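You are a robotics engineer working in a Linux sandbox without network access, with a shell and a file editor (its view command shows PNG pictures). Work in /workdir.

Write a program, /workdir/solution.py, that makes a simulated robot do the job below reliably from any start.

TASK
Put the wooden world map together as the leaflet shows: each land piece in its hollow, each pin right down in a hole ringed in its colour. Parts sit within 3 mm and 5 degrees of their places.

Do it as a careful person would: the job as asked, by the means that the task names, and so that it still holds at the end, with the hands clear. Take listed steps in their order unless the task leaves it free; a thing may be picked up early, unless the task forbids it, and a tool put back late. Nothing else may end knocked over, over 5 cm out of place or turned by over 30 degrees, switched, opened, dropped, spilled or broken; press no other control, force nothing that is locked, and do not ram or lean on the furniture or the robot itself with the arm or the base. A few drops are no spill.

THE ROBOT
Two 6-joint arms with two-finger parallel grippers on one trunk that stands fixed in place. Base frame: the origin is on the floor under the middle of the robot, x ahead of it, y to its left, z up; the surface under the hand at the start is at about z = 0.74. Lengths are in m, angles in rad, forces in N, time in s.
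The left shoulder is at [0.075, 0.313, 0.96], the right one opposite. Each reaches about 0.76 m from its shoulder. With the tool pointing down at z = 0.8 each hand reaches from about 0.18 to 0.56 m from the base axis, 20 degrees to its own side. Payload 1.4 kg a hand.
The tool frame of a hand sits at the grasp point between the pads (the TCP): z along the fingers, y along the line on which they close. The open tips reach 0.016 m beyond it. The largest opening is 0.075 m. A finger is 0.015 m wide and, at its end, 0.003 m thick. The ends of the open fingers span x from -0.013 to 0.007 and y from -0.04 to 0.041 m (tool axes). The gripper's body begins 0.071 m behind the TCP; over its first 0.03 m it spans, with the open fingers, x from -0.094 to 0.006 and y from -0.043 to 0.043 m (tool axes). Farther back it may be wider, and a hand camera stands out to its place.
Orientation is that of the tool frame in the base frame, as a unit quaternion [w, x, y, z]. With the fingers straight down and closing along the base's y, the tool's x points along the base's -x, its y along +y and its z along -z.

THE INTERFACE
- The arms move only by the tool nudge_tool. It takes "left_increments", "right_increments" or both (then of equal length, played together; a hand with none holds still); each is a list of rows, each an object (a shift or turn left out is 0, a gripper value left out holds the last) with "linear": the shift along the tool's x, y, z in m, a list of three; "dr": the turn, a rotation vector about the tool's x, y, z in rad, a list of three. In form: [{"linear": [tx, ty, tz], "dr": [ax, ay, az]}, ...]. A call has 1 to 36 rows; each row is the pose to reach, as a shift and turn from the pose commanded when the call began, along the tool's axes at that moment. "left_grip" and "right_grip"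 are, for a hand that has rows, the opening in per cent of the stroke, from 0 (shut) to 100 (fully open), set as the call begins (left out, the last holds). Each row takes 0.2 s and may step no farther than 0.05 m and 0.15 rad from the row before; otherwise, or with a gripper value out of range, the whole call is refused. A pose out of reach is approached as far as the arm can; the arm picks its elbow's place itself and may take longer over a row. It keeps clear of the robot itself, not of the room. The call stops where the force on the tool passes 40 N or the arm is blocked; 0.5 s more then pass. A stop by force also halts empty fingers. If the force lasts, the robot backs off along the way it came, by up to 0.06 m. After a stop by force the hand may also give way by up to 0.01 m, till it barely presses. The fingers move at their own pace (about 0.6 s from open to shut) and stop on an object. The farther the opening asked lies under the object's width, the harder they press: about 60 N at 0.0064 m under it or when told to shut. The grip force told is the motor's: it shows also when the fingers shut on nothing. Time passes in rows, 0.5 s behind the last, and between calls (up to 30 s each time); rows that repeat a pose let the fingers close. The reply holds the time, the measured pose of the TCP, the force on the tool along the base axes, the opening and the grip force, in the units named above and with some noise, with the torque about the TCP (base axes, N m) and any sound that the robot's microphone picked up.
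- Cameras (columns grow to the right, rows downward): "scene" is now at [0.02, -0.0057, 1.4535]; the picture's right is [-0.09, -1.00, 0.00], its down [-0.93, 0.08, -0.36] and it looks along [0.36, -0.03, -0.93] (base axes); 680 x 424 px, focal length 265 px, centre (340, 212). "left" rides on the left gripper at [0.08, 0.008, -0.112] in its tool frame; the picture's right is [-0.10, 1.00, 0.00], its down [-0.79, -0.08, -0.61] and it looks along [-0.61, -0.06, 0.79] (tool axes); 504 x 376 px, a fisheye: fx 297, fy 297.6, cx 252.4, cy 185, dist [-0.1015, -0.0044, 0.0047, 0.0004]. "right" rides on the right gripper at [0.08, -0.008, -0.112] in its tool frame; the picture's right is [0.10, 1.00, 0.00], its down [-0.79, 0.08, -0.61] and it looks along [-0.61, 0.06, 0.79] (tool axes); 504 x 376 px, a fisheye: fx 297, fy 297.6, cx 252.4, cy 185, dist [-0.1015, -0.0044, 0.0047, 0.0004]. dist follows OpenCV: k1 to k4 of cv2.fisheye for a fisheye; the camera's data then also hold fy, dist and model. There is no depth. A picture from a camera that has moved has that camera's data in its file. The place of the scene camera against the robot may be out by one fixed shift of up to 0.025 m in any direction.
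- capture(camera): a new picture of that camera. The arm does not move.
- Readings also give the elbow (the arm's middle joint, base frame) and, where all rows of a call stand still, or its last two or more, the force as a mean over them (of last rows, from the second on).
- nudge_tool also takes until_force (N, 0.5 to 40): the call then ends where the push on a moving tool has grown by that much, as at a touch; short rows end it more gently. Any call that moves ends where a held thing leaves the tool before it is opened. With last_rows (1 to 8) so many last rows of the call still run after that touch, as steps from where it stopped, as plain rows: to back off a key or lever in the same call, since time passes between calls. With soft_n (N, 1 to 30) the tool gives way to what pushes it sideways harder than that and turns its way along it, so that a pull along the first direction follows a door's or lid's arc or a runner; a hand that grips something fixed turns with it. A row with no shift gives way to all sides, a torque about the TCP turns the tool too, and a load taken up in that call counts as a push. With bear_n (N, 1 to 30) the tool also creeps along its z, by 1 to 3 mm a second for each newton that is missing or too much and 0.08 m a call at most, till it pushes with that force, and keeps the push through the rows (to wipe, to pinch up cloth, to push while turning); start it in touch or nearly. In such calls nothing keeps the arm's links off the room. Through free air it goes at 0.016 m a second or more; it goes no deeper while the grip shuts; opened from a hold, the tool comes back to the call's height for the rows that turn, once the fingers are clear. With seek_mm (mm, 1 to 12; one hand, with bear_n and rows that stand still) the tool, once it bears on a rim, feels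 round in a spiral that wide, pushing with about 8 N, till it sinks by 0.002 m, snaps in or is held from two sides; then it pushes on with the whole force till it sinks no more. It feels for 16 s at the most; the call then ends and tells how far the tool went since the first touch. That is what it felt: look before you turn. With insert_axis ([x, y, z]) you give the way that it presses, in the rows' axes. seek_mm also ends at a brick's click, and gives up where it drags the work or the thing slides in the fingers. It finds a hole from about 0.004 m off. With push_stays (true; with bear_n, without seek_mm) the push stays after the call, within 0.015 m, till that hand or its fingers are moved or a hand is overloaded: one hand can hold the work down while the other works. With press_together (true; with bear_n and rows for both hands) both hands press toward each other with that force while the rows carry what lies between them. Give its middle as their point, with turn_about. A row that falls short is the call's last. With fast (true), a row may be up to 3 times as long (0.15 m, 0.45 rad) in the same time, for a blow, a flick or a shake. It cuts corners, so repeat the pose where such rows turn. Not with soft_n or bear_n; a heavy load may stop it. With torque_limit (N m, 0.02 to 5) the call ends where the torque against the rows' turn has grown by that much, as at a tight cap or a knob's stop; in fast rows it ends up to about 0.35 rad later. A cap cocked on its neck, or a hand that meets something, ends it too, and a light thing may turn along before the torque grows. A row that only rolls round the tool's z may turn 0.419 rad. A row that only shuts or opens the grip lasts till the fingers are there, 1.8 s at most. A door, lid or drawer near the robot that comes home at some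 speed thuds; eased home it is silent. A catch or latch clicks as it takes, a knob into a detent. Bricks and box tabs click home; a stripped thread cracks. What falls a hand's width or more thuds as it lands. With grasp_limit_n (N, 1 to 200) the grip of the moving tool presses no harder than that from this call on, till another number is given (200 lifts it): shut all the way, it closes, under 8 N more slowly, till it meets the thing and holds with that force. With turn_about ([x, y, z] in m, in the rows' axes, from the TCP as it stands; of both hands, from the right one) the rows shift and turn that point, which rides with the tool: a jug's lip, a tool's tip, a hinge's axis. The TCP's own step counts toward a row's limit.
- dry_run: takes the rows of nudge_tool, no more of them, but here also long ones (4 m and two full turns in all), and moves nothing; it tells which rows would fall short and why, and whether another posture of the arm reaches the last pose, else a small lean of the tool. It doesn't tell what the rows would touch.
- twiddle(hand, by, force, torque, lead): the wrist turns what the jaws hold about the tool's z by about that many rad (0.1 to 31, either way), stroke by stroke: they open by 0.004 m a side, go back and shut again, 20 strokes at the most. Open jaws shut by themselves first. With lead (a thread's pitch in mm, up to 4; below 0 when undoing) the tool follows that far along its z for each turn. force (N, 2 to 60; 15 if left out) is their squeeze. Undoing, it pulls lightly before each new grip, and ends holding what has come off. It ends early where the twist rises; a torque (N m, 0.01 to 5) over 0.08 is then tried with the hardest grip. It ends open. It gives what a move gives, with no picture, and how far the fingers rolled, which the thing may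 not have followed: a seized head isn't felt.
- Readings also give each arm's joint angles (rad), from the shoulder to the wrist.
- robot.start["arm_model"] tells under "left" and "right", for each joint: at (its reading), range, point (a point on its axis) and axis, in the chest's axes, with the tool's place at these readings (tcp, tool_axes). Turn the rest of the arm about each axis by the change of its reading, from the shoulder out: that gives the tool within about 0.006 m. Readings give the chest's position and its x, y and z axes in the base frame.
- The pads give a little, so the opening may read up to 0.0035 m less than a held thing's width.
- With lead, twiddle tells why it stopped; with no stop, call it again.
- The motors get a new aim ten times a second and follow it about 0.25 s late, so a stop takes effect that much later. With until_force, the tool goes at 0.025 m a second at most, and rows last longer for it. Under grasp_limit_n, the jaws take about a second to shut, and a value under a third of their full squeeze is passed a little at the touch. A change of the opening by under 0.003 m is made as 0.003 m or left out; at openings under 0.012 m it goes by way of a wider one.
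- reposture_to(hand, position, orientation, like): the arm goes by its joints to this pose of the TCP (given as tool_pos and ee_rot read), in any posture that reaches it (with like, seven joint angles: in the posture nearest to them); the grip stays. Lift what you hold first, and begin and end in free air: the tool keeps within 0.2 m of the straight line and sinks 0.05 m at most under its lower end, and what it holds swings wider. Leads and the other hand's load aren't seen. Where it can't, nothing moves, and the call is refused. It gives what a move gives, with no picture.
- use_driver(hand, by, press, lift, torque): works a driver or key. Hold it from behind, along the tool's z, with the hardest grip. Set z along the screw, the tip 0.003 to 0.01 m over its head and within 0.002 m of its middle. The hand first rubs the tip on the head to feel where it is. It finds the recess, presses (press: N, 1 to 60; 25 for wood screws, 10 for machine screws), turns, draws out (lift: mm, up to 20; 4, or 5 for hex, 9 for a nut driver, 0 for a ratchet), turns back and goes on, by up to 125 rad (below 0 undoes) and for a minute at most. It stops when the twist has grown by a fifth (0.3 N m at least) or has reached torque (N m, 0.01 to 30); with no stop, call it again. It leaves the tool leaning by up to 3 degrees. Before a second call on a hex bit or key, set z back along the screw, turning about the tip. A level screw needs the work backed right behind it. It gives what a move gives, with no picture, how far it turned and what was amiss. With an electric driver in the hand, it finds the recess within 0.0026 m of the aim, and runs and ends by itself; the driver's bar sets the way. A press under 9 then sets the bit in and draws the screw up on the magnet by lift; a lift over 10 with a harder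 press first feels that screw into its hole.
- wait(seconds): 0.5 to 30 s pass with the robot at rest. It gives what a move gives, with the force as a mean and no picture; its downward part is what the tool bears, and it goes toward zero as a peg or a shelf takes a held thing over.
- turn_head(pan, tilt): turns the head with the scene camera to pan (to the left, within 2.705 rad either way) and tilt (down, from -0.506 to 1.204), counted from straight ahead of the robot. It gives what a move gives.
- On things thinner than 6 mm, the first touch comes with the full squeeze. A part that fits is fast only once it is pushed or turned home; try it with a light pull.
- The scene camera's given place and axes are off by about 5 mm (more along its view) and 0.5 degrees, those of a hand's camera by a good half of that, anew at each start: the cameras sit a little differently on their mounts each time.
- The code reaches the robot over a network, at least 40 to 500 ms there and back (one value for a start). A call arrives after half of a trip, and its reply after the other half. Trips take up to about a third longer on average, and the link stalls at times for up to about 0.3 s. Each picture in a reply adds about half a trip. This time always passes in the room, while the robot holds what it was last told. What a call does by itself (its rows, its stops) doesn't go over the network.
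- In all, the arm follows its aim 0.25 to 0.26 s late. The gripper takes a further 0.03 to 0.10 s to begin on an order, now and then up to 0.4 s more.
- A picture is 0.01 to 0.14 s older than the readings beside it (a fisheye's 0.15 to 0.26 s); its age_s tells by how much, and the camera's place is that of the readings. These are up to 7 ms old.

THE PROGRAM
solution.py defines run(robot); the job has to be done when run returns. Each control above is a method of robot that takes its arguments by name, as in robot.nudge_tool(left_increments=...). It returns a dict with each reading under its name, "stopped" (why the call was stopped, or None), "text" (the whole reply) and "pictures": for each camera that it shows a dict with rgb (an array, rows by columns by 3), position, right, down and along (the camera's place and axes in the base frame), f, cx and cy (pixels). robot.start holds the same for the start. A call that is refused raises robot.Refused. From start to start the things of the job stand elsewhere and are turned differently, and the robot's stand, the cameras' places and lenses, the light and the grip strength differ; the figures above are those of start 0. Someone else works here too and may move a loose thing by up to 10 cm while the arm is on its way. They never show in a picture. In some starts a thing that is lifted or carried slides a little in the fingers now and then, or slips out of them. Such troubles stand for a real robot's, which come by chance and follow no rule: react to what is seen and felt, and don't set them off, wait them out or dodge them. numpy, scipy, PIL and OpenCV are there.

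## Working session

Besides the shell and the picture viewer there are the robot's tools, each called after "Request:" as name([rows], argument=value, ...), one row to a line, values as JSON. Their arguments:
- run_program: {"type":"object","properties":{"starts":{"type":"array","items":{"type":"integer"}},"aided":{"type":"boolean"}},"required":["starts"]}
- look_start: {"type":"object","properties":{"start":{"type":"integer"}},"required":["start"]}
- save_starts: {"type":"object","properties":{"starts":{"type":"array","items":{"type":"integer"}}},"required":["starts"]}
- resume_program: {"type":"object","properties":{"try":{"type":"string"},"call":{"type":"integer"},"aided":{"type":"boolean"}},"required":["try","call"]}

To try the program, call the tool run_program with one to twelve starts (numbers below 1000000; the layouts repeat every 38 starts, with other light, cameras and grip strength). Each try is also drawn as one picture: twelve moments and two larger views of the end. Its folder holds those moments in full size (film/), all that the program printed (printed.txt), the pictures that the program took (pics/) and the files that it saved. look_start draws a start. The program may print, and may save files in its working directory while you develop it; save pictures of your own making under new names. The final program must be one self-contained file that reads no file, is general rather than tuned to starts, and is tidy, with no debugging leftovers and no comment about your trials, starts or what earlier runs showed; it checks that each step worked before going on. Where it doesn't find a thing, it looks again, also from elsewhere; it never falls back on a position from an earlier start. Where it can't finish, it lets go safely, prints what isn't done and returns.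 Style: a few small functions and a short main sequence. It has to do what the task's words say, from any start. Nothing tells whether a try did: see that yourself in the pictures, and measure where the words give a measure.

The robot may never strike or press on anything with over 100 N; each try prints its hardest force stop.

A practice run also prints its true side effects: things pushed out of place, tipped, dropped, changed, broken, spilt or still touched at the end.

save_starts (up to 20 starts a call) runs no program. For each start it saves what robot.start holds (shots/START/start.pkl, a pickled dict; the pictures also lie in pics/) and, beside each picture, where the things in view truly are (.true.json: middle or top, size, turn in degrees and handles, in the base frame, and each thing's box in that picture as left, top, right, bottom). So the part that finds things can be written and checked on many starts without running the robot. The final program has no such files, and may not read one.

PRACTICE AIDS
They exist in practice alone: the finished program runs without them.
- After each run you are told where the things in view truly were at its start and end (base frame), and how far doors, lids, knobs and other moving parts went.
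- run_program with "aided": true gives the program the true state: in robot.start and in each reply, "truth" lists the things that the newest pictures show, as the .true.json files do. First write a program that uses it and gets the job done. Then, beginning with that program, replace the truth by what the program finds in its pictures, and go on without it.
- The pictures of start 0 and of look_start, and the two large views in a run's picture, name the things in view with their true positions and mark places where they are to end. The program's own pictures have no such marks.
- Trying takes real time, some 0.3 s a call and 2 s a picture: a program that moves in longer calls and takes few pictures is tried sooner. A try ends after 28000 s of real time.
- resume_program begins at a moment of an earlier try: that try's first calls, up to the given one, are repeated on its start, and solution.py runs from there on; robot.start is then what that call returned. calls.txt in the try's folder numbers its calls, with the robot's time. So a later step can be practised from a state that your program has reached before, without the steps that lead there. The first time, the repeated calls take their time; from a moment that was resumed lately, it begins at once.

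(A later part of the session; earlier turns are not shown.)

```bash
cd /workdir && cat src/f_work.py src/d_arm.py
```

```text
# ---------------------------------------------------------------- the workplace

class Workplace:
    """The two arms, and what is known of the things on the table."""

    def __init__(self, robot):
        self.robot = robot
        self.arms = [Arm(robot, 'left', 1), Arm(robot, 'right', -1)]
        self.board, self.holder, self.leaflet = Board(), Slab('pin holder', **HOLDER), Leaflet()
        self.pieces = self.board.pieces
        self.holes = [hole for piece in self.pieces for hole in piece.holes]
        self.pins = [Pin(hole.colour) for hole in self.holes]
        self.unparked, self.head_error, self.head_doubt, self.not_table = list(self.arms), np.eye(4), 0.0, None
        self.chance = np.random.default_rng(0)
        for part in self.pieces + self.pins:
            part.holds = columns(ways_to_hold_pin() if part in self.pins else ways_to_hold_piece(part))

    def things(self, but=False):
        """Everything whose pose is known, but for a thing and what is in it."""
        things = [self.board, self.leaflet, self.holder, *self.pieces, *self.pins]
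        return [thing for thing in things if thing.pose is not None and not thing.is_in(but)]

    def time_is_up(self):
        return max(arm.time for arm in self.arms) > TIME_ALLOWED

    def part_in(self, place):
        return next((part for part in self.pieces + self.pins if part.within is place), None)

    def found_loose(self, thing, pose):
        """Notes where a thing lies. The holder looks the same either way round, so it is taken to have turned least."""
        turned_round = thing is self.holder and thing.pose is not None and pose[:2, 0] @ thing.pose[:2, 0] < 0
        thing.put(pose @ turn('z', np.pi * turned_round))

    def free_spots(self, part, toward, room):
        """Spots of bare table with some room round a part, first those on its way toward a point."""
        taken = np.vstack([self.not_table, *(apply(thing.pose, thing.cloud[::7])[:, :2] for thing in self.things(but=part))])
        spots = np.mgrid[0.22:0.62:0.02, -0.6:0.61:0.02].reshape(2, -1).T
        spots = spots[KDTree(taken).query(spots)[0] > norm(part.cloud).max() + room]
        return spots[np.argsort(norm(spots - part.pose[:2, 3]) + 1.5 * norm(spots - toward[:2]))]

    def stops(self, part, toward):
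        """Places where a part can wait on its way: spots of bare table and, for a pin, free holes of the holder."""
        chosen = []
        for spot in self.free_spots(part, toward, 0.025):
            if len(chosen) < 20 and all(norm(spot - other) > 0.055 for other in chosen):
                chosen.append(spot)
        places = [Place('spot on the table', shift(*spot, TABLE + part.thick) @ turn('z', direction) @ part.under_top)
                  for spot in chosen for direction in np.radians(np.arange(0, 360, 45))]
        holes = self.holder.holes if isinstance(part, Pin) and self.holder.pose is not None else []
        return places + [hole for hole in holes if self.part_in(hole) is None]

    # ------------------------------------------------------------ moving about

    def travel(self, arm, goal, opening=None, margin=0.012):
        """Takes an arm to a pose clear of everything, with the other arm out of the way."""
        self.park(but=arm)
        self.unparked = [arm]
        points, gaps = hand_cloud(max(arm.opening, opening or 0))
        load = self.part_in(arm)
        if load is not None:
            extra = apply(load.offset, load.cloud[::5])
            points, gaps = np.vstack([points, extra]), np.append(gaps, np.zeros(len(extra)))
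        corners = free_path(arm, height_map(self.things(but=arm)), goal, (points, gaps), margin)
        if corners is None:
            raise Setback('no free way for the %s arm' % arm.name)
        arm.follow(corners, 0.035 if load is None else 0.025, opening)

    def park(self, but=None):
        for arm in [arm for arm in self.unparked if arm is not but]:
            others, self.unparked = [other for other in self.unparked if other is not arm], []
            try:
                self.travel(arm, arm.tool_at(np.array([1.7 * arm.side, -0.15, 1.9, 1.3, 0, 0])), margin=0.04)
            except Setback:
                self.unparked = others + [arm]
                raise
            self.unparked = others

    def views_of(self, point, count, least_lean=0.0):
        """Up to so many pictures of a point from a hand's camera, each from another side."""
        arms = [arm for arm in self.arms if self.part_in(arm)] or self.arms
        arm = min(arms, key=lambda arm: norm(arm.base[:2, 3] - point[:2]))
        load = self.part_in(arm)
        for swing in (0, 1.2, -1.2, 0.6, -0.6):
            heights = height_map(self.things(but=arm))
            poses = viewpoints(arm, heights, [point], (0.22, 0.26, 0.3), [swing], LEANS, 0.035, least_lean)
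            if len(poses) and count and not self.time_is_up():
                count -= 1
                self.travel(arm, poses[0], None if load else STROKE, margin=0.03)
                yield arm.look()

    # ------------------------------------------------------------ getting the bearings

    def survey(self, pan=0.0):
        """Finds the board, the leaflet and the loose wooden parts roughly, in a picture from the head."""
        self.park()
        self.robot.turn_head(pan=pan, tilt=1.1)
        view = View(self.robot.capture(camera='scene')['pictures']['scene'])
        view.pose, view.grey = self.head_error @ view.pose, view.table_grey()
        seen = find_board(view, self.board, (0.4, 0), 0.3, np.radians(np.arange(0, 360, 4)), 0.01)
        if seen is None:
            raise Setback('the board is not to be seen')
        if self.board.pose is None or norm(apply(seen, self.board.cloud) - apply(self.board.pose, self.board.cloud)).max() > self.head_doubt:
            self.board.put(levelled(seen))
        correction = self.board.pose @ inv(seen)
        view.pose, self.head_error, self.head_doubt = correction @ view.pose, correction @ self.head_error, 0.015
        self.leaflet.put(find_leaflet(view, self.board))
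        plate = Thing('base plate', np.eye(4))
        plate.cloud = at_height(filled(BASE_PLATE, 0.003), 0.86)
        loose = [slab for slab in [*self.pieces, self.holder] if slab.within is None]
        for slab, pose in share_out(view, loose, [plate, self.board, self.leaflet]).items():
            self.found_loose(slab, pose)
        places, colours, _ = view.flatten((0.4, 0), (0.35, 0.8), TABLE, 0.01)
        grey = (norm(view.tints(colours)) < 0.1) & (abs(np.log(colours / view.grey + 0.01).mean(-1) + 0.2) < 0.5)
        covered = view.sample(cv2.dilate(view.hidden_by(self.things()), np.ones((5, 5))), view.project(places)) > 0
        self.not_table = places[~grey & ~covered][:, :2]
        note('survey', [(t.name[:5], t.pose[:2, 3].round(3).tolist()) for t in self.things()])
        return view

    def calibrate(self):
        """Looks at the board from many postures, to learn its place and how far each arm is off its readings."""
        sightings = []
        for arm in self.arms:
            targets = apply(self.board.pose, np.array([[east, 0, BOARD_TOP] for east in (-0.13, 0, 0.13)]))
            poses = viewpoints(arm, height_map(self.things()), targets, (0.3, 0.23), (0, -0.7, 0.7, -1.4, 1.4),
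                               (0.1, -0.15, 0.5), 0.045)
            joints, pictures, greys, visited = arm.joints_for(poses), [], [], [0]
            while len(visited) < 8:
                visited.append(norm((joints[:, None] - joints[visited]) * [1.5, 1.5, 1.5, 1.5, 1.5, 0.6]).min(1).argmax())
            for k in visited[:1] + sorted(visited[1:], key=lambda k: joints[k, 5]):
                self.travel(arm, poses[k], STROKE, margin=0.04)
                view = arm.look()
                pictures.append(view.rgb)
                greys.append(view.table_grey(self.things()))
                seen = find_board(view, self.board, self.board.pose[:2, 3], 0.07,
                                  heading(self.board.pose) + np.radians(np.arange(-9, 10, 3)), 0.08)
                if seen is not None:
                    sightings.append((arm, arm.joints, inv(view.pose) @ seen))
                    self.explain(sightings)
            arm.find_mount(np.mean(pictures, 0))
            arm.grey = np.exp(np.log(greys).mean(0))
        self.head_doubt = 0.05
        enough = all(sum(sighting[0] is arm for sighting in sightings) >= 5 for arm in self.arms)
        if not enough or self.explain(sightings) > 3:
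            raise Setback("the pictures of the board don't agree")

    def explain(self, sightings):
        """Fits the board's place and the arms' slack to the sightings; gives how much is left unexplained."""
        spread = np.tile([0.05] * 6 + [0.015] * 4, 2)
        start = np.concatenate([self.board.pose[:2, 3], [heading(self.board.pose)], *(arm.slack for arm in self.arms)])
        groups = [(arm, *map(np.array, zip(*(sighting[1:] for sighting in sightings if sighting[0] is arm))))
                  for arm in self.arms if any(sighting[0] is arm for sighting in sightings)]

        def misses(values):
            self.board.put(shift(*values[:2], TABLE) @ turn('z', values[2]))
            self.arms[0].slack, self.arms[1].slack = np.split(values[3:], 2)
            ahead = shift(0, -0.05, 0.2)
            off = [to_twist(inv(ahead) @ seen @ inv(self.board.pose) @ arm.tool_at(joints) @ arm.mount @ ahead)
                   for arm, joints, seen in groups]
            return np.append(np.vstack(off) / ([0.001] * 3 + [0.005] * 3), values[3:] / spread)

        left = misses(least_squares(misses, start, loss='soft_l1', x_scale=0.01).x)
        if len(sightings) > 14: note('explain', np.sqrt(np.mean(left[:-len(spread)] ** 2)))
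        return np.sqrt(np.mean(left[:-len(spread)] ** 2))

    # ------------------------------------------------------------ finding things with a hand's camera

    def refresh(self, view, thing, spread=None, least_share=0.55):
        """Corrects the pose of a thing, and first of what it is in, by a picture; tells whether it was there."""
        if not isinstance(thing, Thing):
            return True
        if not self.refresh(view, thing.within, least_share=0.25 if thing in self.pieces else least_share):
            return False
        if isinstance(thing, Place):
            return True
        pose, usual, spans = expectation(thing)
        if isinstance(thing, Pin):
            pose, share = view.fit(thing.edges, pose, spread or usual, spans, foot=not isinstance(thing.within, Place))
            seen = share > 0.3 if thing.within in self.arms else share > 0.55 and view.shows_colour(thing, pose)
        else:
            hide = [part for part in self.things() if part is not thing and (part in self.pins or part.within in self.arms)]
            pose, share = view.fit(thing.edges, pose, spread or usual, spans, hide, foot=thing.within is None)
            seen = share > least_share
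        note('  refresh %s %.2f' % (thing.name, share), to_twist(inv(thing.pose) @ pose) * 1000, '' if seen else 'UNSEEN')
        if seen:
            thing.put(pose, thing.within)
        return seen

    def check(self, view, part):
        """Measures how a part sits in the place that it was put in; tells whether it is in there."""
        place, is_pin = part.within, isinstance(part, Pin)
        spread = [0.0003, 0.0003, 0.004, 0.005, 0.005, 0.005, 0.5] if is_pin else [0.002, 0.002, 0.003, 0.03, 0.03, 0.03, 0.2]
        for height in (0, 0.006) if is_pin else (0,):
            part.offset = shift(z=height)
            if self.refresh(view, part, spread):
                off = apparent(misfit(part, place.pose), (part.pose - view.pose)[:3, 3])
                note('CHECK', part.name, misfit(part, place.pose).mean(0) * 1000, 'app %.1f top %.1f' % (norm(off.mean(0)) * 1000, off[:, 2].max() * 1000), 'ang %.0f' % np.degrees(np.arccos(-(part.pose - view.pose)[2, 3] / norm((part.pose - view.pose)[:3, 3]))), truth(part))
                if is_pin or norm(off.mean(0)) < 0.0021 and off[:, 2].max() < 0.0026:
                    part.offset[2, 3] *= is_pin
                    self.refresh(view, part)
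                    part.put(settled(part), place)
                    return True
        part.offset = np.eye(4)
        return False

    def recognise(self, view, thing, point):
        """Searches a picture round a point for a thing, wherever and however it may lie there."""
        if thing is self.board:
            seen = find_board(view, thing, point[:2], 0.13, heading(thing.pose) + np.radians(np.arange(-45, 46, 3)), 0.02)
            if seen is not None:
                thing.put(seen)
            return seen is not None
        if isinstance(thing, Pin) and self.holder.pose is not None and norm(self.holder.pose[:2, 3] - point[:2]) < 0.08:
            if self.recognise(view, self.holder, point) and thing.within in self.holder.holes:
                return True
        others = [other for other in self.things(but=thing) if other is not self.leaflet]
        hide = [other for other in [*self.pins, *self.holes] if other.pose is not None and other is not thing]
        pose = find_loose(view, thing, point, height_map(others), hide if isinstance(thing, Pin) else ())
        if pose is None:
            return False
        self.found_loose(thing, pose)
        if thing is self.holder:
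            self.count_pins(view, thing)
        return True

    def count_pins(self, view, slab):
        """Notes which pin stands in which hole of the holder or of a piece."""
        for hole in slab.holes:
            known = self.part_in(hole)
            if view.sample(view.blind, view.project(apply(hole.pose, self.pins[0].cloud))[None]).mean() > 0.3:
                continue
            if known is not None and slab is self.holder and not view.shows_colour(known, hole.pose):
                known.put(None)
            for pin in self.pins:
                missing = pin.pose is None and hole.colour in (pin.colour, None)
                if missing and self.part_in(hole) is None and view.shows_colour(pin, hole.pose):
                    pin.put(hole.pose, hole)
        note('pins', [self.part_in(hole) and self.part_in(hole).colour for hole in slab.holes])

    def places_to_look(self, thing):
        """Where a thing was last, then where the head sees it, then all over the table; and how many looks each gets."""
        last = None if thing.pose is None else thing.pose[:3, 3]
        if last is not None:
            yield last, 3
        if isinstance(thing, Pin):
            thing.put(None)
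        for pan in (0, 0.5, -0.5):
            view = self.survey(pan)
            if isinstance(thing, Pin):
                found = view.matches(thing, (0.45, 0), (0.3, 0.7), TABLE, 8, self.things(but=thing))
                points = [pose[:3, 3] for score, pose in found if score > 0.1 and in_reach(pose)][:2]
                yield from ((point, 3) for point in points)
                if self.holder.pose is not None:
                    yield self.holder.pose[:3, 3], 2
            elif thing.pose is not None:
                yield thing.pose[:3, 3], 2
        sweep = at_height(np.mgrid[0.24:0.65:0.19, -0.63:0.64:0.18].reshape(2, -1).T, TABLE)
        for point in sweep if last is None else sorted(sweep, key=lambda point: norm(point - last)):
            yield point, 1

    def confirm(self, part):
        """Looks whether a part is still in its place, which may itself have been moved; if not, it counts as loose."""
        if any(self.check(view, part) for view in self.views_of(part.pose[:3, 3], 2, SIDE_LOOK)):
            return True
        self.locate(self.board if part.is_in(self.board) else part.within.within)
        if part.pose is not None and any(self.check(view, part) for view in self.views_of(part.pose[:3, 3], 3, SIDE_LOOK)):
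            return True
        part.put(part.pose)
        return False

    def locate(self, thing):
        """Finds a thing with a hand's camera; tells whether it did."""
        if isinstance(thing.within, Place) and self.confirm(thing):
            return True
        for point, looks in self.places_to_look(thing):
            if any(self.recognise(view, thing, point) for view in self.views_of(point, looks)):
                return True
        return False

# ---------------------------------------------------------------- the arms

JOINT_LOW = np.array([-2.4, -1.2, 0.36, -1.5, -1.5, -2.03])
JOINT_HIGH = np.array([2.4, 2.0, 3.0, 1.51, 1.5, 2.03])
STIFFNESS = np.array([80, 80, 80, 10, 10, 10])
UPPER_ARM, FOREARM, ELBOW_SET = 0.264, np.hypot(0.245, 0.06), np.arctan2(0.06, 0.245)
HAND = FLIP @ shift(0.044, 0, 0.1663)


def forward(base, joints):
    """The tool's pose for the joints: waist, shoulder, elbow, wrist pitch, wrist side and roll."""
    waist, shoulder, elbow, pitch, side, roll = np.moveaxis(joints, -1, 0)
    return (base @ turn('z', waist) @ shift(0.02) @ turn('y', shoulder) @ shift(z=UPPER_ARM)
            @ turn('y', elbow - np.pi / 2) @ shift(0.245, 0, 0.06) @ turn('y', pitch - np.pi / 2) @ shift(z=-0.074)
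            @ turn('x', side) @ turn('z', roll) @ HAND)


def backward(base, tool):
    """The joints for a pose of the tool; beyond its reach the arm is given as stretched."""
    wrist = inv(base) @ tool @ inv(HAND)
    waist = np.arctan2(wrist[..., 1, 3], wrist[..., 0, 3])
    wrist = turn('z', -waist) @ wrist
    tilt = np.arctan2(wrist[..., 0, 2], wrist[..., 2, 2])
    out, up = wrist[..., 0, 3] - 0.02 + 0.074 * np.sin(tilt), wrist[..., 2, 3] + 0.074 * np.cos(tilt)
    bend = np.arccos(np.clip((out ** 2 + up ** 2 - UPPER_ARM ** 2 - FOREARM ** 2) / (2 * UPPER_ARM * FOREARM), -1, 1))
    shoulder = np.arctan2(out, up) - np.arctan2(FOREARM * np.sin(bend), UPPER_ARM + FOREARM * np.cos(bend))
    return np.stack([waist, shoulder, bend + ELBOW_SET, tilt + np.pi - shoulder - bend - ELBOW_SET,
                     -np.arcsin(np.clip(wrist[..., 1, 2], -1, 1)), np.arctan2(wrist[..., 1, 0], wrist[..., 1, 1])], -1)


def joint_error(joints, slack):
    """How far the true joints lie from their readings: six offsets, and four that grow with the arm's weight."""
    _, shoulder, elbow, pitch, side, _ = np.moveaxis(joints, -1, 0)
    hand = np.sin(shoulder + elbow + pitch)
    forearm = np.sin(shoulder + elbow - ELBOW_SET) + 0.4 * hand
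    weight = [0 * hand, 0.8 * np.sin(shoulder) + 0.5 * forearm, forearm, hand * np.cos(side), -np.sin(side), 0 * hand]
    return slack[:6] + np.stack(weight, -1) * [0, *slack[6:10], 0]


class Arm:
    """One arm with its gripper and camera. Joints are as the motors read them; tool poses are the true ones."""

    def __init__(self, robot, name, side):
        self.robot, self.name, self.side, self.base = robot, name, side, shift(*ARM_FOOT * [1, side, 1])
        self.slack = np.zeros(10)
        self.take(robot.start)
        self.aim = self.joints
        self.mount = inv(forward(self.base, self.joints)) @ View(robot.start['pictures'][name]).pose
        self.grey = None

    def take(self, reply):
        pose = shift(*reply[self.name + '_tool_pos'])
        pose[:3, :3] = Rotation.from_quat(np.roll(reply[self.name + '_ee_rot'], -1)).as_matrix()
        self.joints, self.opening, self.time = backward(self.base, pose), reply[self.name + '_width'], reply['time_s']

    def tool_at(self, joints):
        return forward(self.base, joints + joint_error(joints, self.slack))

    def joints_for(self, tool):
        true = backward(self.base, tool)
        return true - joint_error(true - joint_error(true, self.slack), self.slack)

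    @property
    def tool(self):
        return self.tool_at(self.joints)

    pose = tool

    def play(self, path, opening=None):
        """Runs through a list of joint aims, one to a row."""
        options = {} if opening is None else {self.name + '_grip': float(np.clip(100 * opening / STROKE, 0, 100))}
        path = np.clip(np.reshape(path, (-1, 6)), JOINT_LOW - 0.02, JOINT_HIGH + 0.02)
        while len(path):
            rows = to_twist(inv(forward(self.base, self.aim)) @ forward(self.base, path[:36]))
            count = np.argmax(np.append(norm(rows[:, 3:]) > 2.5, True))
            options[self.name + '_increments'] = [dict(linear=row[:3].tolist(), dr=row[3:].tolist()) for row in rows[:count]]
            try:
                reply = self.robot.nudge_tool(**options)
            except self.robot.Refused as refusal:
                raise Setback('a move of the %s arm was refused: %s' % (self.name, refusal))
            self.take(reply)
            self.aim, path = path[count - 1], path[count:]
            if reply['stopped']:
                self.aim = self.joints
                raise Setback('the %s arm stopped: %s' % (self.name, reply['stopped']))

    def between(self, start, goal, step):
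        """Joint aims from start to goal that move the tool by no more than a step each."""
        poses = forward(self.base, np.linspace(start, goal, 21))
        twists = to_twist(inv(poses[:-1]) @ poses[1:])
        count = int(20 * max(norm(twists[:, :3]).max() / step, norm(twists[:, 3:]).max() / 0.13)) + 1
        return np.linspace(start, goal, count + 1)[1:]

    def go(self, goals, step, opening=None):
        path = [self.aim]
        for goal in goals:
            path += [*self.between(path[-1], goal, step), goal]
        self.play(path[1:], opening)

    def follow(self, corners, step, opening=None):
        """Goes through free air, where the arm must end near its aim; if not, the robot's command differs from it."""
        for way in (corners, corners[-1:]):
            self.go(way, step, opening)
            if norm(to_twist(inv(self.tool) @ self.tool_at(self.aim)) * [1, 1, 1, 0.2, 0.2, 0.2]) < 0.009:
                return
            note('RESYNC', to_twist(inv(self.tool) @ self.tool_at(self.aim)) * 1000)
            self.aim = self.joints

    def reach(self, tool, within):
        """Moves straight to a pose and corrects for the soft joints until the readings are near enough."""
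        goal = self.joints_for(tool)
        self.go([goal], 0.012)
        for _ in range(3):
            if norm((self.tool[:3, 3] - tool[:3, 3]) * [1, 1, 0.7]) > within:
                self.play([goal + np.clip(self.aim - goal + 0.7 * (goal - self.joints), -0.025, 0.025)] * 2)

    def rise(self, height):
        self.go(self.joints_for(shift(z=height * np.array([0.2, 0.45, 1])) @ self.tool), 0.01)

    def push(self, point, way, forces):
        """Moves down a short way and exerts the forces in turn, aiming each soft joint as far beyond as they need."""
        levers = (apply(self.tool_at(self.joints + 1e-4 * np.eye(6)) @ inv(self.tool), point[None])[:, 0] - point) / 1e-4
        aims = self.joints_for(shift(z=-way) @ self.tool) + forces @ levers.T / STIFFNESS
        with contextlib.suppress(Setback):
            self.go(aims[:1], 0.008)
            self.go(aims[1:], 0.025)
        note('PUSHED', (self.aim - self.joints) * 1000, REC.last[self.name + '_ft_force'])
        with contextlib.suppress(Setback):
            self.go([self.joints], 0.02)

    def grip(self, opening):
        self.play([self.aim] * 4, opening)

    def look(self):
        view = View(self.robot.capture(camera=self.name)['pictures'][self.name], self.tool @ self.mount)
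        view.cover_hand(self.tool, self.opening)
        view.grey = self.grey
        return view

    def find_mount(self, rgb):
        """Learns from the fingers' outlines in a picture where the camera truly sits on the hand."""
        view = View(dict(self.robot.start['pictures'][self.name], rgb=rgb), self.mount)
        fits = [view.fit(lambda eye: finger_edges(self.opening), shift(x, y, -0.7 * x), [0.01] * 3 + [0.004] * 3, (8, 6, 4, 3, 2))
                for x, y in itertools.product((0, -0.005, 0.005), repeat=2)]
        tool, share = max(fits, key=lambda fit: fit[1])
        note('mount', self.name, share, to_twist(tool) * 1000)
        if share > 0.7:
            self.mount = inv(tool) @ self.mount
```

```bash
cd /workdir && cut -c1-200 src/a_models.py | grep -v "^    *'[0-9 ,-]*'" | head -400
```

```text
"""Puts the wooden world map together: each land piece into its hollow, then each pin into a ring of its colour.

Poses are 4 x 4 matrices in the base frame. Lengths are in metres, except in the drawings, which are in millimetres.
"""
import contextlib
import itertools

import cv2
import numpy as np
from scipy.optimize import least_squares
from scipy.spatial import KDTree
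from scipy.spatial.transform import Rotation

TABLE = 0.74
BOARD_TOP, SEA_LAYER, HOLLOW_DEPTH, HOLLOW_PLAY = 0.018, 0.0045, 0.004, 0.00075
RING_RADIUS, KNOB_RADIUS, KNOB_HEIGHT = 0.0075, 0.007, 0.018
HEAD_RADIUS, HEAD_LENGTH, SHAFT_LENGTH = 0.006, 0.018, 0.012
RIGHT_DOWN, PIN_PUSH, TIME_ALLOWED = 0.0018, 30.0, 3600

# The pieces in the leaflet's order, drawn on the board (x east, y north). A tint is log(red/green), log(blue/green).
PIECES = {
    'Greenland': dict(tint=(0.06, -0.13), outline=[
        -75.4, 87.5, -70.0, 74.8, -59.5, 66.6, -53.1, 73.2, -29.9, 83.1, -31.8, 96.5, -34.0, 99.5, -75.8, 99.5,
        -90.3, 94.6, -90.3, 92.6]),
    'South America': dict(tint=(0.14, -0.33), holes=[('green', -75.35, -37.66)], outline=[
        -99.9, -8.6, -103.1, -28.3, -91.9, -48.3, -96.3, -92.3, -86.9, -99.2, -82.7, -81.9, -73.7, -75.9, -63.0, -60.1,
        -53.5, -51.1, -47.7, -29.2, -65.6, -19.3, -77.5, -7.9, -91.7, -2.2]),
    'North America': dict(tint=(0.35, -0.48), knob=(-127.59, 61.88),
                          holes=[('red', -140.37, 36.22), ('blue', -108.47, 34.79)], outline=[
        -198.7, 67.5, -199.0, 60.1, -185.5, 64.3, -167.5, 63.9, -154.6, 50.6, -154.0, 35.7, -139.6, 15.5, -129.3, 5.5,
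        -107.8, -5.4, -105.7, -2.8, -109.4, 2.1, -109.5, 10.4, -119.0, 9.9, -119.9, 18.8, -108.1, 21.8, -103.1, 20.4,
        -87.7, 43.7, -72.9, 55.0, -82.8, 67.6, -97.9, 70.1, -105.1, 58.8, -115.9, 65.3, -104.1, 78.4, -119.1, 84.9,
        -158.0, 82.1, -191.4, 83.4, -205.7, 75.7]),
    'Australia': dict(tint=(0.33, -0.41), holes=[('blue', 151.09, -54.98)], outline=[
        127.9, -71.0, 146.5, -68.9, 157.9, -77.0, 170.6, -75.8, 175.4, -57.5, 161.7, -35.2, 156.9, -36.4, 145.3, -36.1,
        125.5, -52.5]),
    'Europe': dict(tint=(0.14, -0.30), holes=[('red', 36.7, 59.53)], outline=[
        -16.2, 38.3, -2.2, 39.5, 2.9, 41.7, 19.1, 33.1, 27.0, 38.5, 50.1, 42.8, 62.3, 54.9, 63.3, 79.4, 42.3, 78.0,
        25.9, 83.5, 9.1, 79.1, -1.6, 65.8, 2.9, 61.7, 2.7, 59.4, -11.4, 50.4, -11.7, 44.8, -18.8, 42.1]),
    'Africa': dict(tint=(0.28, -0.52), knob=(9.3, 4.19), holes=[('yellow', 23.68, -43.65)], outline=[
        -26.8, 14.9, -27.6, 0.5, -16.9, -14.9, 2.1, -16.6, 7.2, -29.2, 6.3, -47.0, 16.2, -72.0, 32.2, -60.5,
        40.9, -42.7, 40.2, -27.7, 53.7, -4.4, 43.9, -1.0, 31.4, 24.9, 15.8, 25.8, 4.7, 34.1, -14.3, 32.6]),
    'Asia': dict(tint=(0.39, -0.47), knob=(103.92, 59.52),
                 holes=[('yellow', 83.78, 20.13), ('green', 122.89, 25.86)], outline=[
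        49.7, 1.5, 66.5, 13.7, 76.9, 9.2, 82.2, -5.5, 100.1, 9.5, 110.6, -12.9, 122.1, -3.4, 120.6, 6.4, 124.5, 8.9,
        137.4, 22.4, 137.9, 32.2, 144.2, 32.1, 146.1, 36.5, 158.9, 48.8, 161.0, 62.3, 173.7, 63.7, 178.6, 54.4,
        186.8, 65.7, 203.8, 70.7, 205.9, 80.9, 127.3, 86.9, 115.6, 93.6, 81.0, 86.3, 69.1, 78.9, 66.5, 51.2,
        53.2, 38.1, 32.5, 33.4]),
}
HOLDER = dict(tint=(0.26, -0.40), thick=0.018, outline=[-72, -34, 72, -34, 72, 34, -72, 34],
              holes=[(None, x, y) for x in (-54, -18, 18, 54) for y in (-18, 18)])
BOARD_RIM = [-225, -120, 225, -120, 225, 120, -225, 120]
PIN_TINTS = {'yellow': (0.2, -1.2), 'green': (-0.45, -0.6), 'blue': (-0.33, 0.5), 'red': (1.2, -0.3)}

# The change of red, green and blue that is expected when going outward across an edge.
OFF_WOOD, ONTO_WOOD, DARKER = (-1, 0, 0.85), (1, 0, -0.75), (-0.3, -0.3, -0.3)
OFF_RING = {'red': (-0.3, 1, 0.6), 'blue': (1, 0.3, -1), 'green': (1, -0.5, 0.3), 'yellow': (-0.2, -0.8, 1)}
OFF_PIN = {'red': (-0.7, 1, 0.3), 'blue': (0.7, 0.4, -1), 'green': (0.7, -1, 0.5), 'yellow': (-0.4, -0.6, 1)}

# A finger's outline as its camera sees it, in the tool frame; y counts outward from the pad.
FINGER = np.array([[7.4, 17.4, -35.1], [7.3, 7.5, -11.0], [7.2, 2.2, 19.1], [4.9, 0.1, 16.7], [-6.6, -0.3, 13.6],
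                   [-42.9, 1.8, -27.1]]) / 1000
TIP, PAD_HALF, STROKE = 0.016, 0.0065, 0.075
BASE_PLATE = np.array([[-0.1, -0.425], [0.165, -0.425], [0.165, 0.425], [-0.1, 0.425]])
ARM_FOOT = np.array([0.06, 0.3, 0.96])
FLIP = np.diag([-1.0, 1.0, -1.0, 1.0])


class Setback(Exception):
    """A step didn't work; the part has to be looked for and taken up anew."""


# ---------------------------------------------------------------- geometry

def shift(x=0.0, y=0.0, z=0.0):
    x, y, z = np.broadcast_arrays(x, y, z)
    pose = np.tile(np.eye(4), x.shape + (1, 1))
    pose[..., :3, 3] = np.stack([x, y, z], -1)
    return pose


def turn(axis, angle):
    pose = np.tile(np.eye(4), np.shape(angle) + (1, 1))
    i, j = ('xyz'.index(axis) + 1) % 3, ('xyz'.index(axis) + 2) % 3
    pose[..., i, i] = pose[..., j, j] = np.cos(angle)
    pose[..., j, i], pose[..., i, j] = np.sin(angle), -np.sin(angle)
    return pose


def from_twist(twist):
    pose = shift(*twist[:3])
    pose[:3, :3] = Rotation.from_rotvec(twist[3:]).as_matrix()
    return pose


def to_twist(pose):
    return np.concatenate([pose[..., :3, 3], Rotation.from_matrix(pose[..., :3, :3]).as_rotvec()], -1)


def apply(pose, points):
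    return points @ np.swapaxes(pose[..., :3, :3], -1, -2) + pose[..., None, :3, 3]


def heading(pose):
    return np.arctan2(pose[1, 0], pose[0, 0])


def levelled(pose, z=TABLE):
    return shift(*pose[:2, 3], z) @ turn('z', heading(pose))


def at_height(points, z):
    return np.column_stack([points, np.broadcast_to(z, len(points))])


def norm(vectors):
    return np.linalg.norm(vectors, axis=-1)


inv = np.linalg.inv


def inside(polygon, points):
    a, b = polygon, np.roll(polygon, -1, 0)
    x, y = points[:, :1], points[:, 1:2]
    crossing = a[:, 0] + (y - a[:, 1]) * (b[:, 0] - a[:, 0]) / (b[:, 1] - a[:, 1] + 1e-12)
    return (((a[:, 1] > y) != (b[:, 1] > y)) & (crossing > x)).sum(1) % 2 == 1


def along(corners, step, margin, closed=True):
    """Points along a polygon's sides, kept off its corners, with the sides' directions."""
    points, directions = [], []
    for a, b in zip(corners, np.roll(corners, -1, 0) if closed else corners[1:]):
        length = norm(b - a)
        count = max(1, int((length - 2 * margin) / step) + 1)
        points.append((a + b) / 2 + np.outer(np.arange(count) - (count - 1) / 2, b - a) * step / length)
        directions.append(np.tile((b - a) / length, (count, 1)))
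    return np.vstack(points), np.vstack(directions)


def outward(directions):
    return np.column_stack([directions[:, 1], -directions[:, 0]])


def widened(polygon, by):
    sides = np.roll(polygon, -1, 0) - polygon
    after = outward(sides / norm(sides)[:, None])
    before = np.roll(after, 1, 0)
    return polygon + by * (after + before) / np.maximum(1 + (after * before).sum(1), 0.5)[:, None]


def filled(polygon, step=0.002):
    grid = np.mgrid[tuple(slice(a, b, step) for a, b in zip(polygon.min(0), polygon.max(0)))].reshape(2, -1).T
    return np.vstack([grid[inside(polygon, grid)], along(polygon, step, 0)[0]])


def rectangle(near, far, half_width):
    return np.array([[near, -half_width], [far, -half_width], [far, half_width], [near, half_width]])


def circle(count=32):
    """Points of the unit circle and the directions in which it runs there."""
    angles = np.arange(count) * 2 * np.pi / count
    return np.column_stack([np.cos(angles), np.sin(angles)]), np.column_stack([-np.sin(angles), np.cos(angles)])


def cylinder(radius, bottom, top):
    return np.vstack([at_height(filled(radius * circle(12)[0]), z) for z in np.linspace(bottom, top, 6)])


def edge(points, directions, change, keep=slice(None)):
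    """Rows of an edge model: a point, the edge's direction (anticlockwise as seen) and the change of colour."""
    directions = directions if directions.shape[1] == 3 else at_height(directions, 0)
    return np.column_stack([points, directions, np.tile(change, (len(points), 1))])[keep]


def carried(edges, pose):
    return np.column_stack([apply(pose, edges[:, :3]), edges[:, 3:6] @ pose[:3, :3].T, edges[:, 6:]])


def pointing_down(direction, lean):
    """The tool's attitude with its fingers down, leaning toward the given compass direction."""
    return turn('z', direction) @ turn('y', -np.asarray(lean)) @ FLIP


# ---------------------------------------------------------------- the things on the table

class Thing:
    """Something with a pose, which it keeps relative to whatever it is in: a place, a part or a hand."""

    def __init__(self, name, pose=None, within=None):
        self.name, self.offset, self.within = name, pose, within

    @property
    def pose(self):
        if self.within is None:
            return self.offset
        return None if self.within.pose is None else self.within.pose @ self.offset

    def put(self, pose, within=None):
        self.offset, self.within = pose if within is None else inv(within.pose) @ pose, within

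    def is_in(self, other):
        return self is other or isinstance(self.within, Thing) and self.within.is_in(other) or self.within is other


class Place(Thing):
    """Where a part may be put: a hollow, a hole or a spot on the bare table."""

    def __init__(self, name, pose, within=None, depth=0.0, colour=None):
        super().__init__(name, pose, within)
        self.depth, self.colour = depth, colour
        self.cloud = cylinder(RING_RADIUS + 0.001, 0, 0)


class Slab(Thing):
    """A flat wooden part: a land piece or the pin holder. Its frame is in the middle of its underside."""

    def __init__(self, name, outline, tint, holes=(), knob=None, thick=0.014, board=None):
        super().__init__(name)
        outline = np.reshape(outline, (-1, 2)) / 1000
        middle = (outline.min(0) + outline.max(0)) / 2
        self.thick, self.outline = thick, outline - middle
        self.tints = [tint] + [PIN_TINTS[colour] for colour in PIN_TINTS if any(hole[0] in (colour, None) for hole in holes)]
        self.holes = [Place('hole in ' + name, shift(*np.array([x, y]) / 1000 - middle, thick), self, SHAFT_LENGTH, colour)
                      for colour, x, y in holes]
        self.knob = None if knob is None else np.array(knob) / 1000 - middle
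        self.hollow = Place('hollow', shift(*middle, BOARD_TOP - HOLLOW_DEPTH), board, HOLLOW_DEPTH)
        self.cloud = np.vstack([at_height(filled(self.outline), z) for z in (0, thick / 2, thick)])
        if knob is not None:
            self.cloud = np.vstack([self.cloud, cylinder(KNOB_RADIUS, thick, thick + KNOB_HEIGHT) + [*self.knob, 0]])
        self.border = along(widened(self.outline, -0.00013), 0.0015, 0.001)
        self.under_top, self.marks = shift(z=-thick), at_height(self.outline, 0)

    def edges(self, eye, foot=True):
        points, directions = self.border
        out = outward(directions)
        facing = ((eye[:2] - points) * out).sum(1)
        side = facing * self.thick / norm(eye - at_height(points, 0)) ** 2 > 0.01
        beside = points + (eye[:2] - points) * (np.sign(facing) * self.thick / eye[2])[:, None]
        clear = ~inside(self.outline, beside + 0.002 * out) & ~inside(self.outline, (points + beside) / 2 + 0.001 * out)
        rows = [edge(at_height(points, self.thick), directions, OFF_WOOD, (facing < 0) & clear),
                edge(at_height(points, 0.0007), directions, OFF_WOOD, side & clear & foot),
                edge(at_height(points, self.thick), directions, DARKER, side)]
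        ring, around = circle(24)
        rows += [edge(apply(hole.offset, at_height(RING_RADIUS * ring, 0)), around, OFF_RING[hole.colour])
                 for hole in self.holes if hole.colour]
        rows = np.vstack(rows)
        for z in np.linspace(0, KNOB_HEIGHT, 3) + self.thick if self.knob is not None else ():
            sight = rows[:, :2] + (eye[:2] - rows[:, :2]) * ((z - rows[:, 2]) / (eye[2] - rows[:, 2]))[:, None]
            rows = rows[norm(sight - self.knob) > KNOB_RADIUS + 0.0025]
        return rows


class Pin(Thing):
    """A map pin. Its frame is under its head, with z toward the head's top. Its outline is that of a lying head."""

    thick, outline = HEAD_RADIUS, rectangle(-HEAD_LENGTH / 2, HEAD_LENGTH / 2, HEAD_RADIUS)
    under_top = turn('y', np.pi / 2) @ shift(z=-HEAD_LENGTH / 2)
    marks = np.array([[0, 0, -SHAFT_LENGTH]])

    def __init__(self, colour):
        super().__init__(colour + ' pin')
        self.colour, self.tints = colour, [PIN_TINTS[colour]]
        self.cloud = np.vstack([cylinder(HEAD_RADIUS, 0, HEAD_LENGTH), cylinder(0.002, -SHAFT_LENGTH, 0)])

    def edges(self, eye, foot=True):
        ring, around = circle(56)
        radius, rounding = 0.00565, 0.0005
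        near = ring @ eye[:2] - radius
        rows = []
        for z, way in ((HEAD_LENGTH - rounding, 1), (rounding, -1))[:1 + foot]:
            end_seen = way * (eye[2] - z) > 0
            shown = (near if not end_seen else -near) > 0.2 * norm(eye[:2])
            rows.append(edge(at_height(radius * ring, z), around * (way if end_seen else -way), OFF_PIN[self.colour], shown))
        across = np.array([-eye[1], eye[0]]) / norm(eye[:2])
        heights = np.linspace(0.002 if foot else 0.008, HEAD_LENGTH - 0.002, 14)
        for way in (1, -1):
            rows.append(edge(at_height(np.tile(way * radius * across, (14, 1)), heights),
                             np.tile([0, 0, way], (14, 1)), OFF_PIN[self.colour]))
        return np.vstack(rows)


class Board(Thing):
    """The board with its hollows and their pieces. Its frame is in the middle of its underside."""

    def __init__(self):
        super().__init__('board')
        self.pieces = [Slab(name, board=self, **drawing) for name, drawing in PIECES.items()]
        self.outline = np.reshape(BOARD_RIM, (-1, 2)) / 1000
        self.hollows = {piece: widened(piece.outline, HOLLOW_PLAY) + piece.hollow.offset[:2, 3] for piece in self.pieces}
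        self.cloud = at_height(filled(self.outline), BOARD_TOP)

    def edges(self, eye, foot=True):
        points, directions = along(self.outline, 0.004, 0.003)
        facing = ((eye[:2] - points) * outward(directions)).sum(1)
        rows = [edge(at_height(points, BOARD_TOP - SEA_LAYER * (facing > 0)), directions, ONTO_WOOD,
                     (facing < -0.01) | (facing > 0.04))]
        for piece, hollow in self.hollows.items():
            if piece.within is piece.hollow:
                seat = piece.hollow.offset @ piece.offset
                rows.append(carried(piece.edges(apply(inv(seat), eye[None])[0], foot=False)[::3], seat))
                continue
            points, directions = along(hollow, 0.002, 0.0012)
            out = outward(directions)
            far = ((eye[:2] - points) * out).sum(1) < 0
            beside = points + (eye[:2] - points) * (np.where(far, 1, -1) * HOLLOW_DEPTH / (eye[2] - BOARD_TOP))[:, None]
            clear = inside(hollow, beside - 0.001 * out) & inside(hollow, beside - 0.003 * out)
            rows.append(edge(at_height(points, BOARD_TOP - SEA_LAYER * far), directions, OFF_WOOD, clear))
        return np.vstack(rows)


class Leaflet(Thing):
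    """The standing leaflet as an obstacle, with room to spare. Its frame is at its foot, with x toward its back."""

    def __init__(self):
        super().__init__('leaflet')
        ground = filled(rectangle(-0.008, 0.2, 0.218))
        self.cloud = at_height(ground, np.minimum(2.1 * (ground[:, 0] + 0.01), 0.28))


def misfit(part, pose):
    """How far the part's marks lie from where they would be at the given pose, along the base's axes."""
    return apply(part.pose, part.marks) - apply(pose, part.marks)


def apparent(off, ray):
    """A misfit less most of its share along the line of sight, of which a picture tells least."""
    return off - 0.65 * ray * (off.mean(0) @ ray) / (ray @ ray)


def sits_in(part, place):
    return part.within is place and part.offset[2, 3] < RIGHT_DOWN


def settled(part):
    """The pose of a part in its place without the noise of measuring: level, and right down unless it stands proud."""
    x, y = (0, 0) if isinstance(part, Pin) else part.offset[:2, 3]
    z = 0 if sits_in(part, part.within) else part.offset[2, 3]
    return part.within.pose @ shift(x, y, z) @ turn('z', heading(part.offset))


def finger_edges(opening):
    rows = []
    for side in (1, -1):
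        points, directions = along(FINGER * [1, side, 1] + [0, side * opening / 2, 0], 0.003, 0.0015, closed=False)
        rows.append(edge(points, side * directions, (0.4, 0.4, 0.4)))
    return np.vstack(rows)
```

```bash
cd /workdir && cat src/b_vision.py src/c_find.py
```

```text
# ---------------------------------------------------------------- seeing

class View:
    """A picture, the pose of its camera, and the pixels that are hidden by the hand or lie outside the lens."""

    def __init__(self, picture, pose=None):
        self.rgb = cv2.GaussianBlur(np.asarray(picture['rgb'], np.float32), (0, 0), 0.7)
        self.focal = np.array([picture['f'], picture.get('fy', picture['f'])])
        self.centre = np.array([picture['cx'], picture['cy']])
        self.fisheye = picture.get('dist')
        if pose is None:
            pose = shift(*picture['position'])
            axes = np.transpose([picture[axis] for axis in ('right', 'down', 'along')])
            pose[:3, :3] = Rotation.from_matrix(axes).as_matrix()
        self.pose, self.grey = pose, None
        self.blind = np.pad(np.zeros(np.array(self.rgb.shape[:2]) - 8, np.uint8), 4, constant_values=1)

    def project(self, points):
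        local = (points - self.pose[:3, 3]) @ self.pose[:3, :3]
        radius = norm(local[..., :2]) + 1e-9
        if self.fisheye is None:
            reach = radius / np.maximum(local[..., 2], 1e-3)
        else:
            angle = np.arctan2(radius, local[..., 2])
            reach = angle * np.polyval([*self.fisheye[::-1], 1], angle ** 2)
        return local[..., :2] * (reach / radius)[..., None] * self.focal + self.centre

    def sample(self, image, pixels):
        pixels = np.clip(pixels, -5, 2000).astype(np.float32)
        return cv2.remap(image, pixels[..., 0], pixels[..., 1], cv2.INTER_LINEAR, borderMode=cv2.BORDER_REPLICATE)

    def cover_hand(self, tool, opening):
        rows, columns = np.indices(self.blind.shape)
        self.blind[(rows > self.centre[1] + 75) | (np.hypot(columns - self.centre[0], rows - self.centre[1]) > 262)] = 1
        outline = np.vstack([[0.0074, 0.028, -0.06], FINGER, [-0.07, 0.003, -0.055]])
        for side in (1, -1):
            points = along(outline * [1, side, 1] + [0, side * opening / 2, 0], 0.002, 0, closed=False)[0]
            corners = [np.int32(self.project(apply(tool, points)).round())]
            cv2.fillPoly(self.blind, corners, 1)
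            cv2.polylines(self.blind, corners, True, 1, 7)

    def hidden_by(self, things):
        """The blind pixels together with those that the given things cover."""
        cover = np.zeros_like(self.blind)
        for thing in things:
            pixels = np.clip(self.project(apply(thing.pose, thing.cloud)), 0, np.array(cover.shape[::-1]) - 1)
            cover[tuple(np.int32(pixels.round()).T[::-1])] = 1
        size = 3 if self.fisheye is None else 9
        return self.blind | cv2.dilate(cover, cv2.getStructuringElement(cv2.MORPH_ELLIPSE, (size, size)))

    def find_edges(self, pixels, normals, changes, span):
        """How far along each normal the expected change of colour lies, and how strong it is."""
        steps = np.arange(-span - 1, span + 1.1, 0.5)
        lines = pixels[:, None] + steps[:, None] * normals[:, None]
        profile = sum(self.sample(self.rgb, lines + k * outward(normals)[:, None]) for k in (-1, 0, 1)) / 3
        score = np.einsum('nsc,nc->ns', profile[:, 2:] - profile[:, :-2], changes) / (profile.mean((1, 2))[:, None] + 10)
        before, here, after = score[:, :-2], score[:, 1:-1], score[:, 2:]
        peaks = np.where((here >= before) & (here >= after), here, 0)
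        best = np.arange(len(pixels)), np.argmax(peaks * np.exp(-0.5 * (steps[2:-2] / span) ** 2), 1)
        between = (before - after)[best] / ((before - 2 * here + after)[best] - 1e-9)
        return steps[2:-2][best[1]] + np.clip(between / 4, -0.25, 0.25), peaks[best]

    def fit(self, edges, pose, spread, spans=(6, 4, 3, 2, 2), hide=(), **options):
        """Moves a pose until a model's edges lie on the picture's; gives it and the share of the edges found.

        The spread tells how far the pose may be off, along and about its own axes. A seventh figure is the number of
        pixels by which the whole outline may look too wide: the size of a small thing doesn't tell its distance.
        """
        blind, start, share = self.hidden_by(hide), pose, 0.0
        firmness = np.diag((2.0 / np.asarray(spread)) ** 2)
        for span in spans:
            rows = edges(apply(inv(pose), self.pose[None, :3, 3])[0], **options)
            rows = rows[self.sample(blind, self.project(apply(pose, rows[:, :3]))[None])[0] == 0] if len(rows) else rows
            if len(rows) < 10:
                return start, 0.0
            points = rows[:, :3]
            pixels = self.project(apply(pose, points))
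            slopes = np.stack([self.project(apply(pose, points + 1e-5 * axis)) - pixels for axis in np.eye(3)], -1) / 1e-5
            normals = -outward(np.einsum('nij,nj->ni', slopes, rows[:, 3:6]))
            normals /= norm(normals)[:, None] + 1e-9
            pull = np.einsum('ni,nij->nj', normals, slopes)
            pull = np.column_stack([pull, np.cross(points, pull), np.ones(len(pull))])[:, :len(spread)]
            offsets, strength = self.find_edges(pixels, normals, rows[:, 6:], span)
            miss, moved = offsets / 2, np.append(to_twist(inv(start) @ pose), 0)[:len(spread)]
            for _ in range(5):
                weights = np.clip(strength / 0.03 - 0.7, 0, 1) / (1 + (miss / (span / 6 + 0.2)) ** 2) * 16
                step = np.linalg.solve(pull.T @ (pull * weights[:, None]) + firmness,
                                       pull.T @ (weights * offsets) - firmness @ moved)
                miss = offsets - pull @ step
            pose = pose @ from_twist(step[:6])
            share = np.mean((strength > 0.025) & (abs(miss) < 1))
        return pose, share

    def flatten(self, middle, reach, z, cell, hide=()):
        """The picture redrawn on the level plane at height z: the cells' places, colours and whether they are seen."""
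        xs, ys = (np.arange(c - r, c + r, cell) for c, r in zip(middle, np.broadcast_to(reach, 2)))
        places = np.stack([*np.meshgrid(xs, ys), np.full((len(ys), len(xs)), z)], -1)
        pixels = self.project(places)
        return places, self.sample(self.rgb, pixels), self.sample(self.hidden_by(hide), pixels) == 0

    def table_grey(self, hide=()):
        _, colours, seen = self.flatten((0.45, 0), (0.2, 0.6), TABLE, 0.01, hide)
        return np.median(colours[seen & (np.ptp(colours, axis=-1) < 0.3 * colours.mean(-1))], 0)

    def tints(self, colours):
        logs = np.log(colours / self.grey + 0.02)
        return logs[..., ::2] - logs[..., 1:2]

    def likeness(self, colours, tints):
        """From 1 for colours that have one of the tints to -1 for those far from all of them."""
        misses = norm(self.tints(colours)[..., None, :] - tints) / norm(np.array(tints))
        return np.clip((0.47 - misses.min(-1)) / 0.2, -1, 1)

    def matches(self, part, middle, reach, level, count, hide=()):
        """The poses at which a part, lying at the given level, best matches the picture; each with its score."""
        size = norm(part.outline).max()
        cell = np.sqrt(size) * (0.012 if self.fisheye is None else 0.008)
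        places, colours, seen = self.flatten(middle, np.add(reach, size), level + part.thick, cell, hide)
        likeness, found = seen * self.likeness(colours, part.tints), []
        layers = [(widened(part.outline, 0.008), -1), (part.outline, 1)]
        for score, pose in best_matches(places, likeness, layers, np.radians(np.arange(0, 360, 8)), count):
            near = (likeness > 0) & (norm(places - pose[:3, 3]) < size)
            tint = self.tints(colours[near][inside(part.outline, apply(inv(pose), places[near])[:, :2])])
            if len(tint):
                miss = norm(np.median(tint, 0) - part.tints[0]) / max(norm(np.array(part.tints[0])), 0.5)
                found.append((score - 0.8 * miss, pose @ part.under_top))
        return sorted(found, key=lambda match: -match[0])

    def shows_colour(self, pin, pose):
        """Whether the pin's colour shows where its head would be at this pose."""
        pixels = self.project(apply(pose, cylinder(0.004, 0.003, HEAD_LENGTH - 0.002)))[None]
        seen = self.sample(self.blind, pixels) == 0
        return seen.any() and np.mean(self.likeness(self.sample(self.rgb, pixels)[seen], pin.tints) > 0) > 0.75

    def streak(self, pin_pose):
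        """How plainly a thin streak shows where a pin with this pose would have its shaft."""
        across = np.cross(pin_pose[:3, 2], self.pose[:3, 3] - pin_pose[:3, 3])
        shaft = apply(pin_pose, np.outer(np.linspace(-0.004, -0.01, 7), [0, 0, 1]))
        pixels = self.project(shaft[:, None] + np.outer([-0.0037, -0.001, 0, 0.001, 0.0037], across / norm(across)))
        colours = np.log(self.sample(self.rgb, pixels) + 5)
        middle, flanks = colours[:, 1:4], colours[:, ::4]
        beyond = np.maximum(middle - flanks.max(1, keepdims=True), flanks.min(1, keepdims=True) - middle)
        return np.maximum(beyond, 0).max(1).mean() if not self.sample(self.blind, pixels).any() else np.nan


def best_matches(places, likeness, layers, directions, count):
    """The level poses at which a drawing, given as polygons with their values, best matches a map of likeness."""
    cell = places[0, 1, 0] - places[0, 0, 0]
    half = int(norm(layers[0][0]).max() / cell) + 2
    padded = np.pad(np.float32(likeness), half)
    scores = []
    for direction in directions:
        drawing = np.zeros((2 * half + 1,) * 2, np.float32)
        for polygon, value in layers:
            corners = polygon @ turn('z', direction)[:2, :2].T / cell + half
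            cv2.fillPoly(drawing, [np.int32(corners * 16)], value, shift=4)
        drawing /= 2 * np.where(drawing > 0, (drawing > 0).sum(), (drawing < 0).sum())
        scores.append(cv2.matchTemplate(padded, drawing, cv2.TM_CCORR))
    scores, found = np.array(scores), []
    for _ in range(count):
        k, i, j = np.unravel_index(scores.argmax(), scores.shape)
        found.append((scores[k, i, j], shift(*places[i, j]) @ turn('z', directions[k])))
        alike = np.cos(np.asarray(directions) - directions[k]) > 0.8
        scores[np.ix_(alike, *(abs(np.arange(n) - c) < 0.7 * half for n, c in zip(scores.shape[1:], (i, j))))] = -1
    return found



def in_reach(pose):
    return norm(abs(pose[:2, 3]) - ARM_FOOT[:2]) < 0.78


def find_board(view, board, middle, reach, directions, tilt):
    places, colours, seen = view.flatten(middle, reach + np.array([0.16, 0.26]), TABLE + BOARD_TOP, 0.003)
    warmth = (colours[..., 0] - colours[..., 2]) / (colours.sum(-1) + 20)
    layers = [(widened(board.outline, 0.02), -1), (board.outline, 1), *((hollow, -1) for hollow in board.hollows.values())]
    spans = (5, 4, 3, 2, 2) if view.fisheye is None else (16, 12, 8, 6, 4, 3, 2, 2)
    best = 0.6, None
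    for _, pose in best_matches(places, seen * np.clip((-0.07 - warmth) / 0.05, -1, 1), layers, directions, 3):
        pose, share = view.fit(board.edges, pose @ shift(z=-BOARD_TOP), [0.03] * 3 + [tilt, tilt, 0.1], spans)
        best = max(best, (share, pose), key=lambda entry: entry[0])
    if best[0] < 0.85: note('board share %.2f' % best[0])
    return best[1]


def find_leaflet(view, board):
    """The leaflet's pose, from the white strip along its foot."""
    places, colours, seen = view.flatten((0.62, 0), (0.3, 0.58), TABLE, 0.003, [board])
    white = np.where(seen, np.clip(((colours / view.grey).min(-1) - 1.3) / 0.15, -1, 1), -1)
    layers = [(rectangle(-0.02, 0.04, 0.24), -1), (rectangle(0, 0.04, 0.213), 1)]
    score, pose = best_matches(places, white, layers, np.radians(np.arange(-45, 46, 1.5)), 1)[0]
    if score < 0.5:
        raise Setback('the leaflet is not to be seen')
    return pose


def share_out(view, slabs, hide):
    """Gives each slab its best match in a picture of the whole table, the surest first and no two on one spot."""
    matches = [(score, pose, slab) for slab in slabs for score, pose in view.matches(slab, (0.45, 0), (0.33, 0.75), TABLE, 40, hide)
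               if score > 0.3 and in_reach(pose)]
    found = {}
    for _, pose, slab in sorted(matches, key=lambda match: -match[0]):
        overlaps = [inside(widened(other.outline, 0.003), apply(inv(found[other]) @ pose, slab.cloud[::5])).mean() for other in found]
        if slab not in found and max(overlaps, default=0) < 0.15:
            found[slab] = pose
    return found


def expectation(thing):
    """Where a thing is expected, how far it may be from there along and about its axes, and the search's spans."""
    far, near = (10, 8, 6, 4, 3, 2, 2), (4, 3, 2, 2)
    if isinstance(thing, Board):
        return levelled(thing.pose), [0.004] * 3 + [0.01] * 3, far
    if isinstance(thing, Pin):
        if isinstance(thing.within, Place):
            return settled(thing), [0.0005] * 3 + [0.005] * 3 + [3], near
        if thing.within is not None:
            return thing.pose, [0.0007, 0.0007, 0.0012] + [0.005] * 3 + [3], (6,) + near
        return thing.pose, [0.004] * 3 + [0.15, 0.005, 0.005, 0.3], far
    if isinstance(thing.within, Place):
        return settled(thing), [0.0006, 0.0006, 0.0003, 0.003, 0.003, 0.01], near
    if thing.within is not None:
        return thing.pose, [0.002] * 3 + [0.02] * 3, (6,) + near
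    return thing.pose, [0.005] * 3 + [0.012, 0.012, 0.05], far


def find_loose(view, part, point, heights, hide):
    """The pose of a part that lies near a point, on the table or on other things; None if it isn't to be seen."""
    is_pin, best = isinstance(part, Pin), (0.65, None)
    around = heights[map_cells(point + at_height(filled(rectangle(-0.11, 0.11, 0.11), 0.01), 0))]
    for level in [TABLE] + [TABLE + BOARD_TOP + 0.003] * bool((around > TABLE + 0.015).any()):
        slant, loose = (0.008, 0.003) if level == TABLE else (0.15, 0.008)
        spread = [loose, 0.005, 0.005, 0.2, 0.005, 0.005, 0.3] if is_pin else [0.006, 0.006, loose, slant, slant, 0.1]
        for score, pose in view.matches(part, point[:2], 0.11, level, 6, hide):
            if score < 0.3:
                break
            pose, share = view.fit(part.edges, pose, spread, (8, 6, 4, 3, 2, 2))
            cloud = apply(pose, part.cloud)
            ground = heights[map_cells(cloud)]
            gap = cloud[:, 2].min() - np.median(ground) if is_pin else np.percentile(cloud[:, 2] - ground, 6)
            if share > 0.5: note('  candidate %s level %.3f score %.2f share %.2f gap %.1f' % (part.name, level, score, share, gap * 1000), pose[:3, 3] * 1000)
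            if share > best[0] + 0.1 * (level > TABLE and best[1] is not None) and abs(gap) < 0.011:
                best = share, shift(z=-gap) @ pose
    return right_way_round(view, best[1]) if is_pin and best[1] is not None else best[1]


def right_way_round(view, pose):
    """The pose of a lying pin with its shaft at the end where it shows; None if the picture doesn't tell."""
    ends = [pose, pose @ shift(z=HEAD_LENGTH) @ turn('x', np.pi)]
    streaks = [view.streak(end) for end in ends]
    note('  streaks', np.array(streaks) * 100)
    return ends[np.argmax(streaks)] if np.max(streaks) > 2 * np.min(streaks) + 0.015 else None
```

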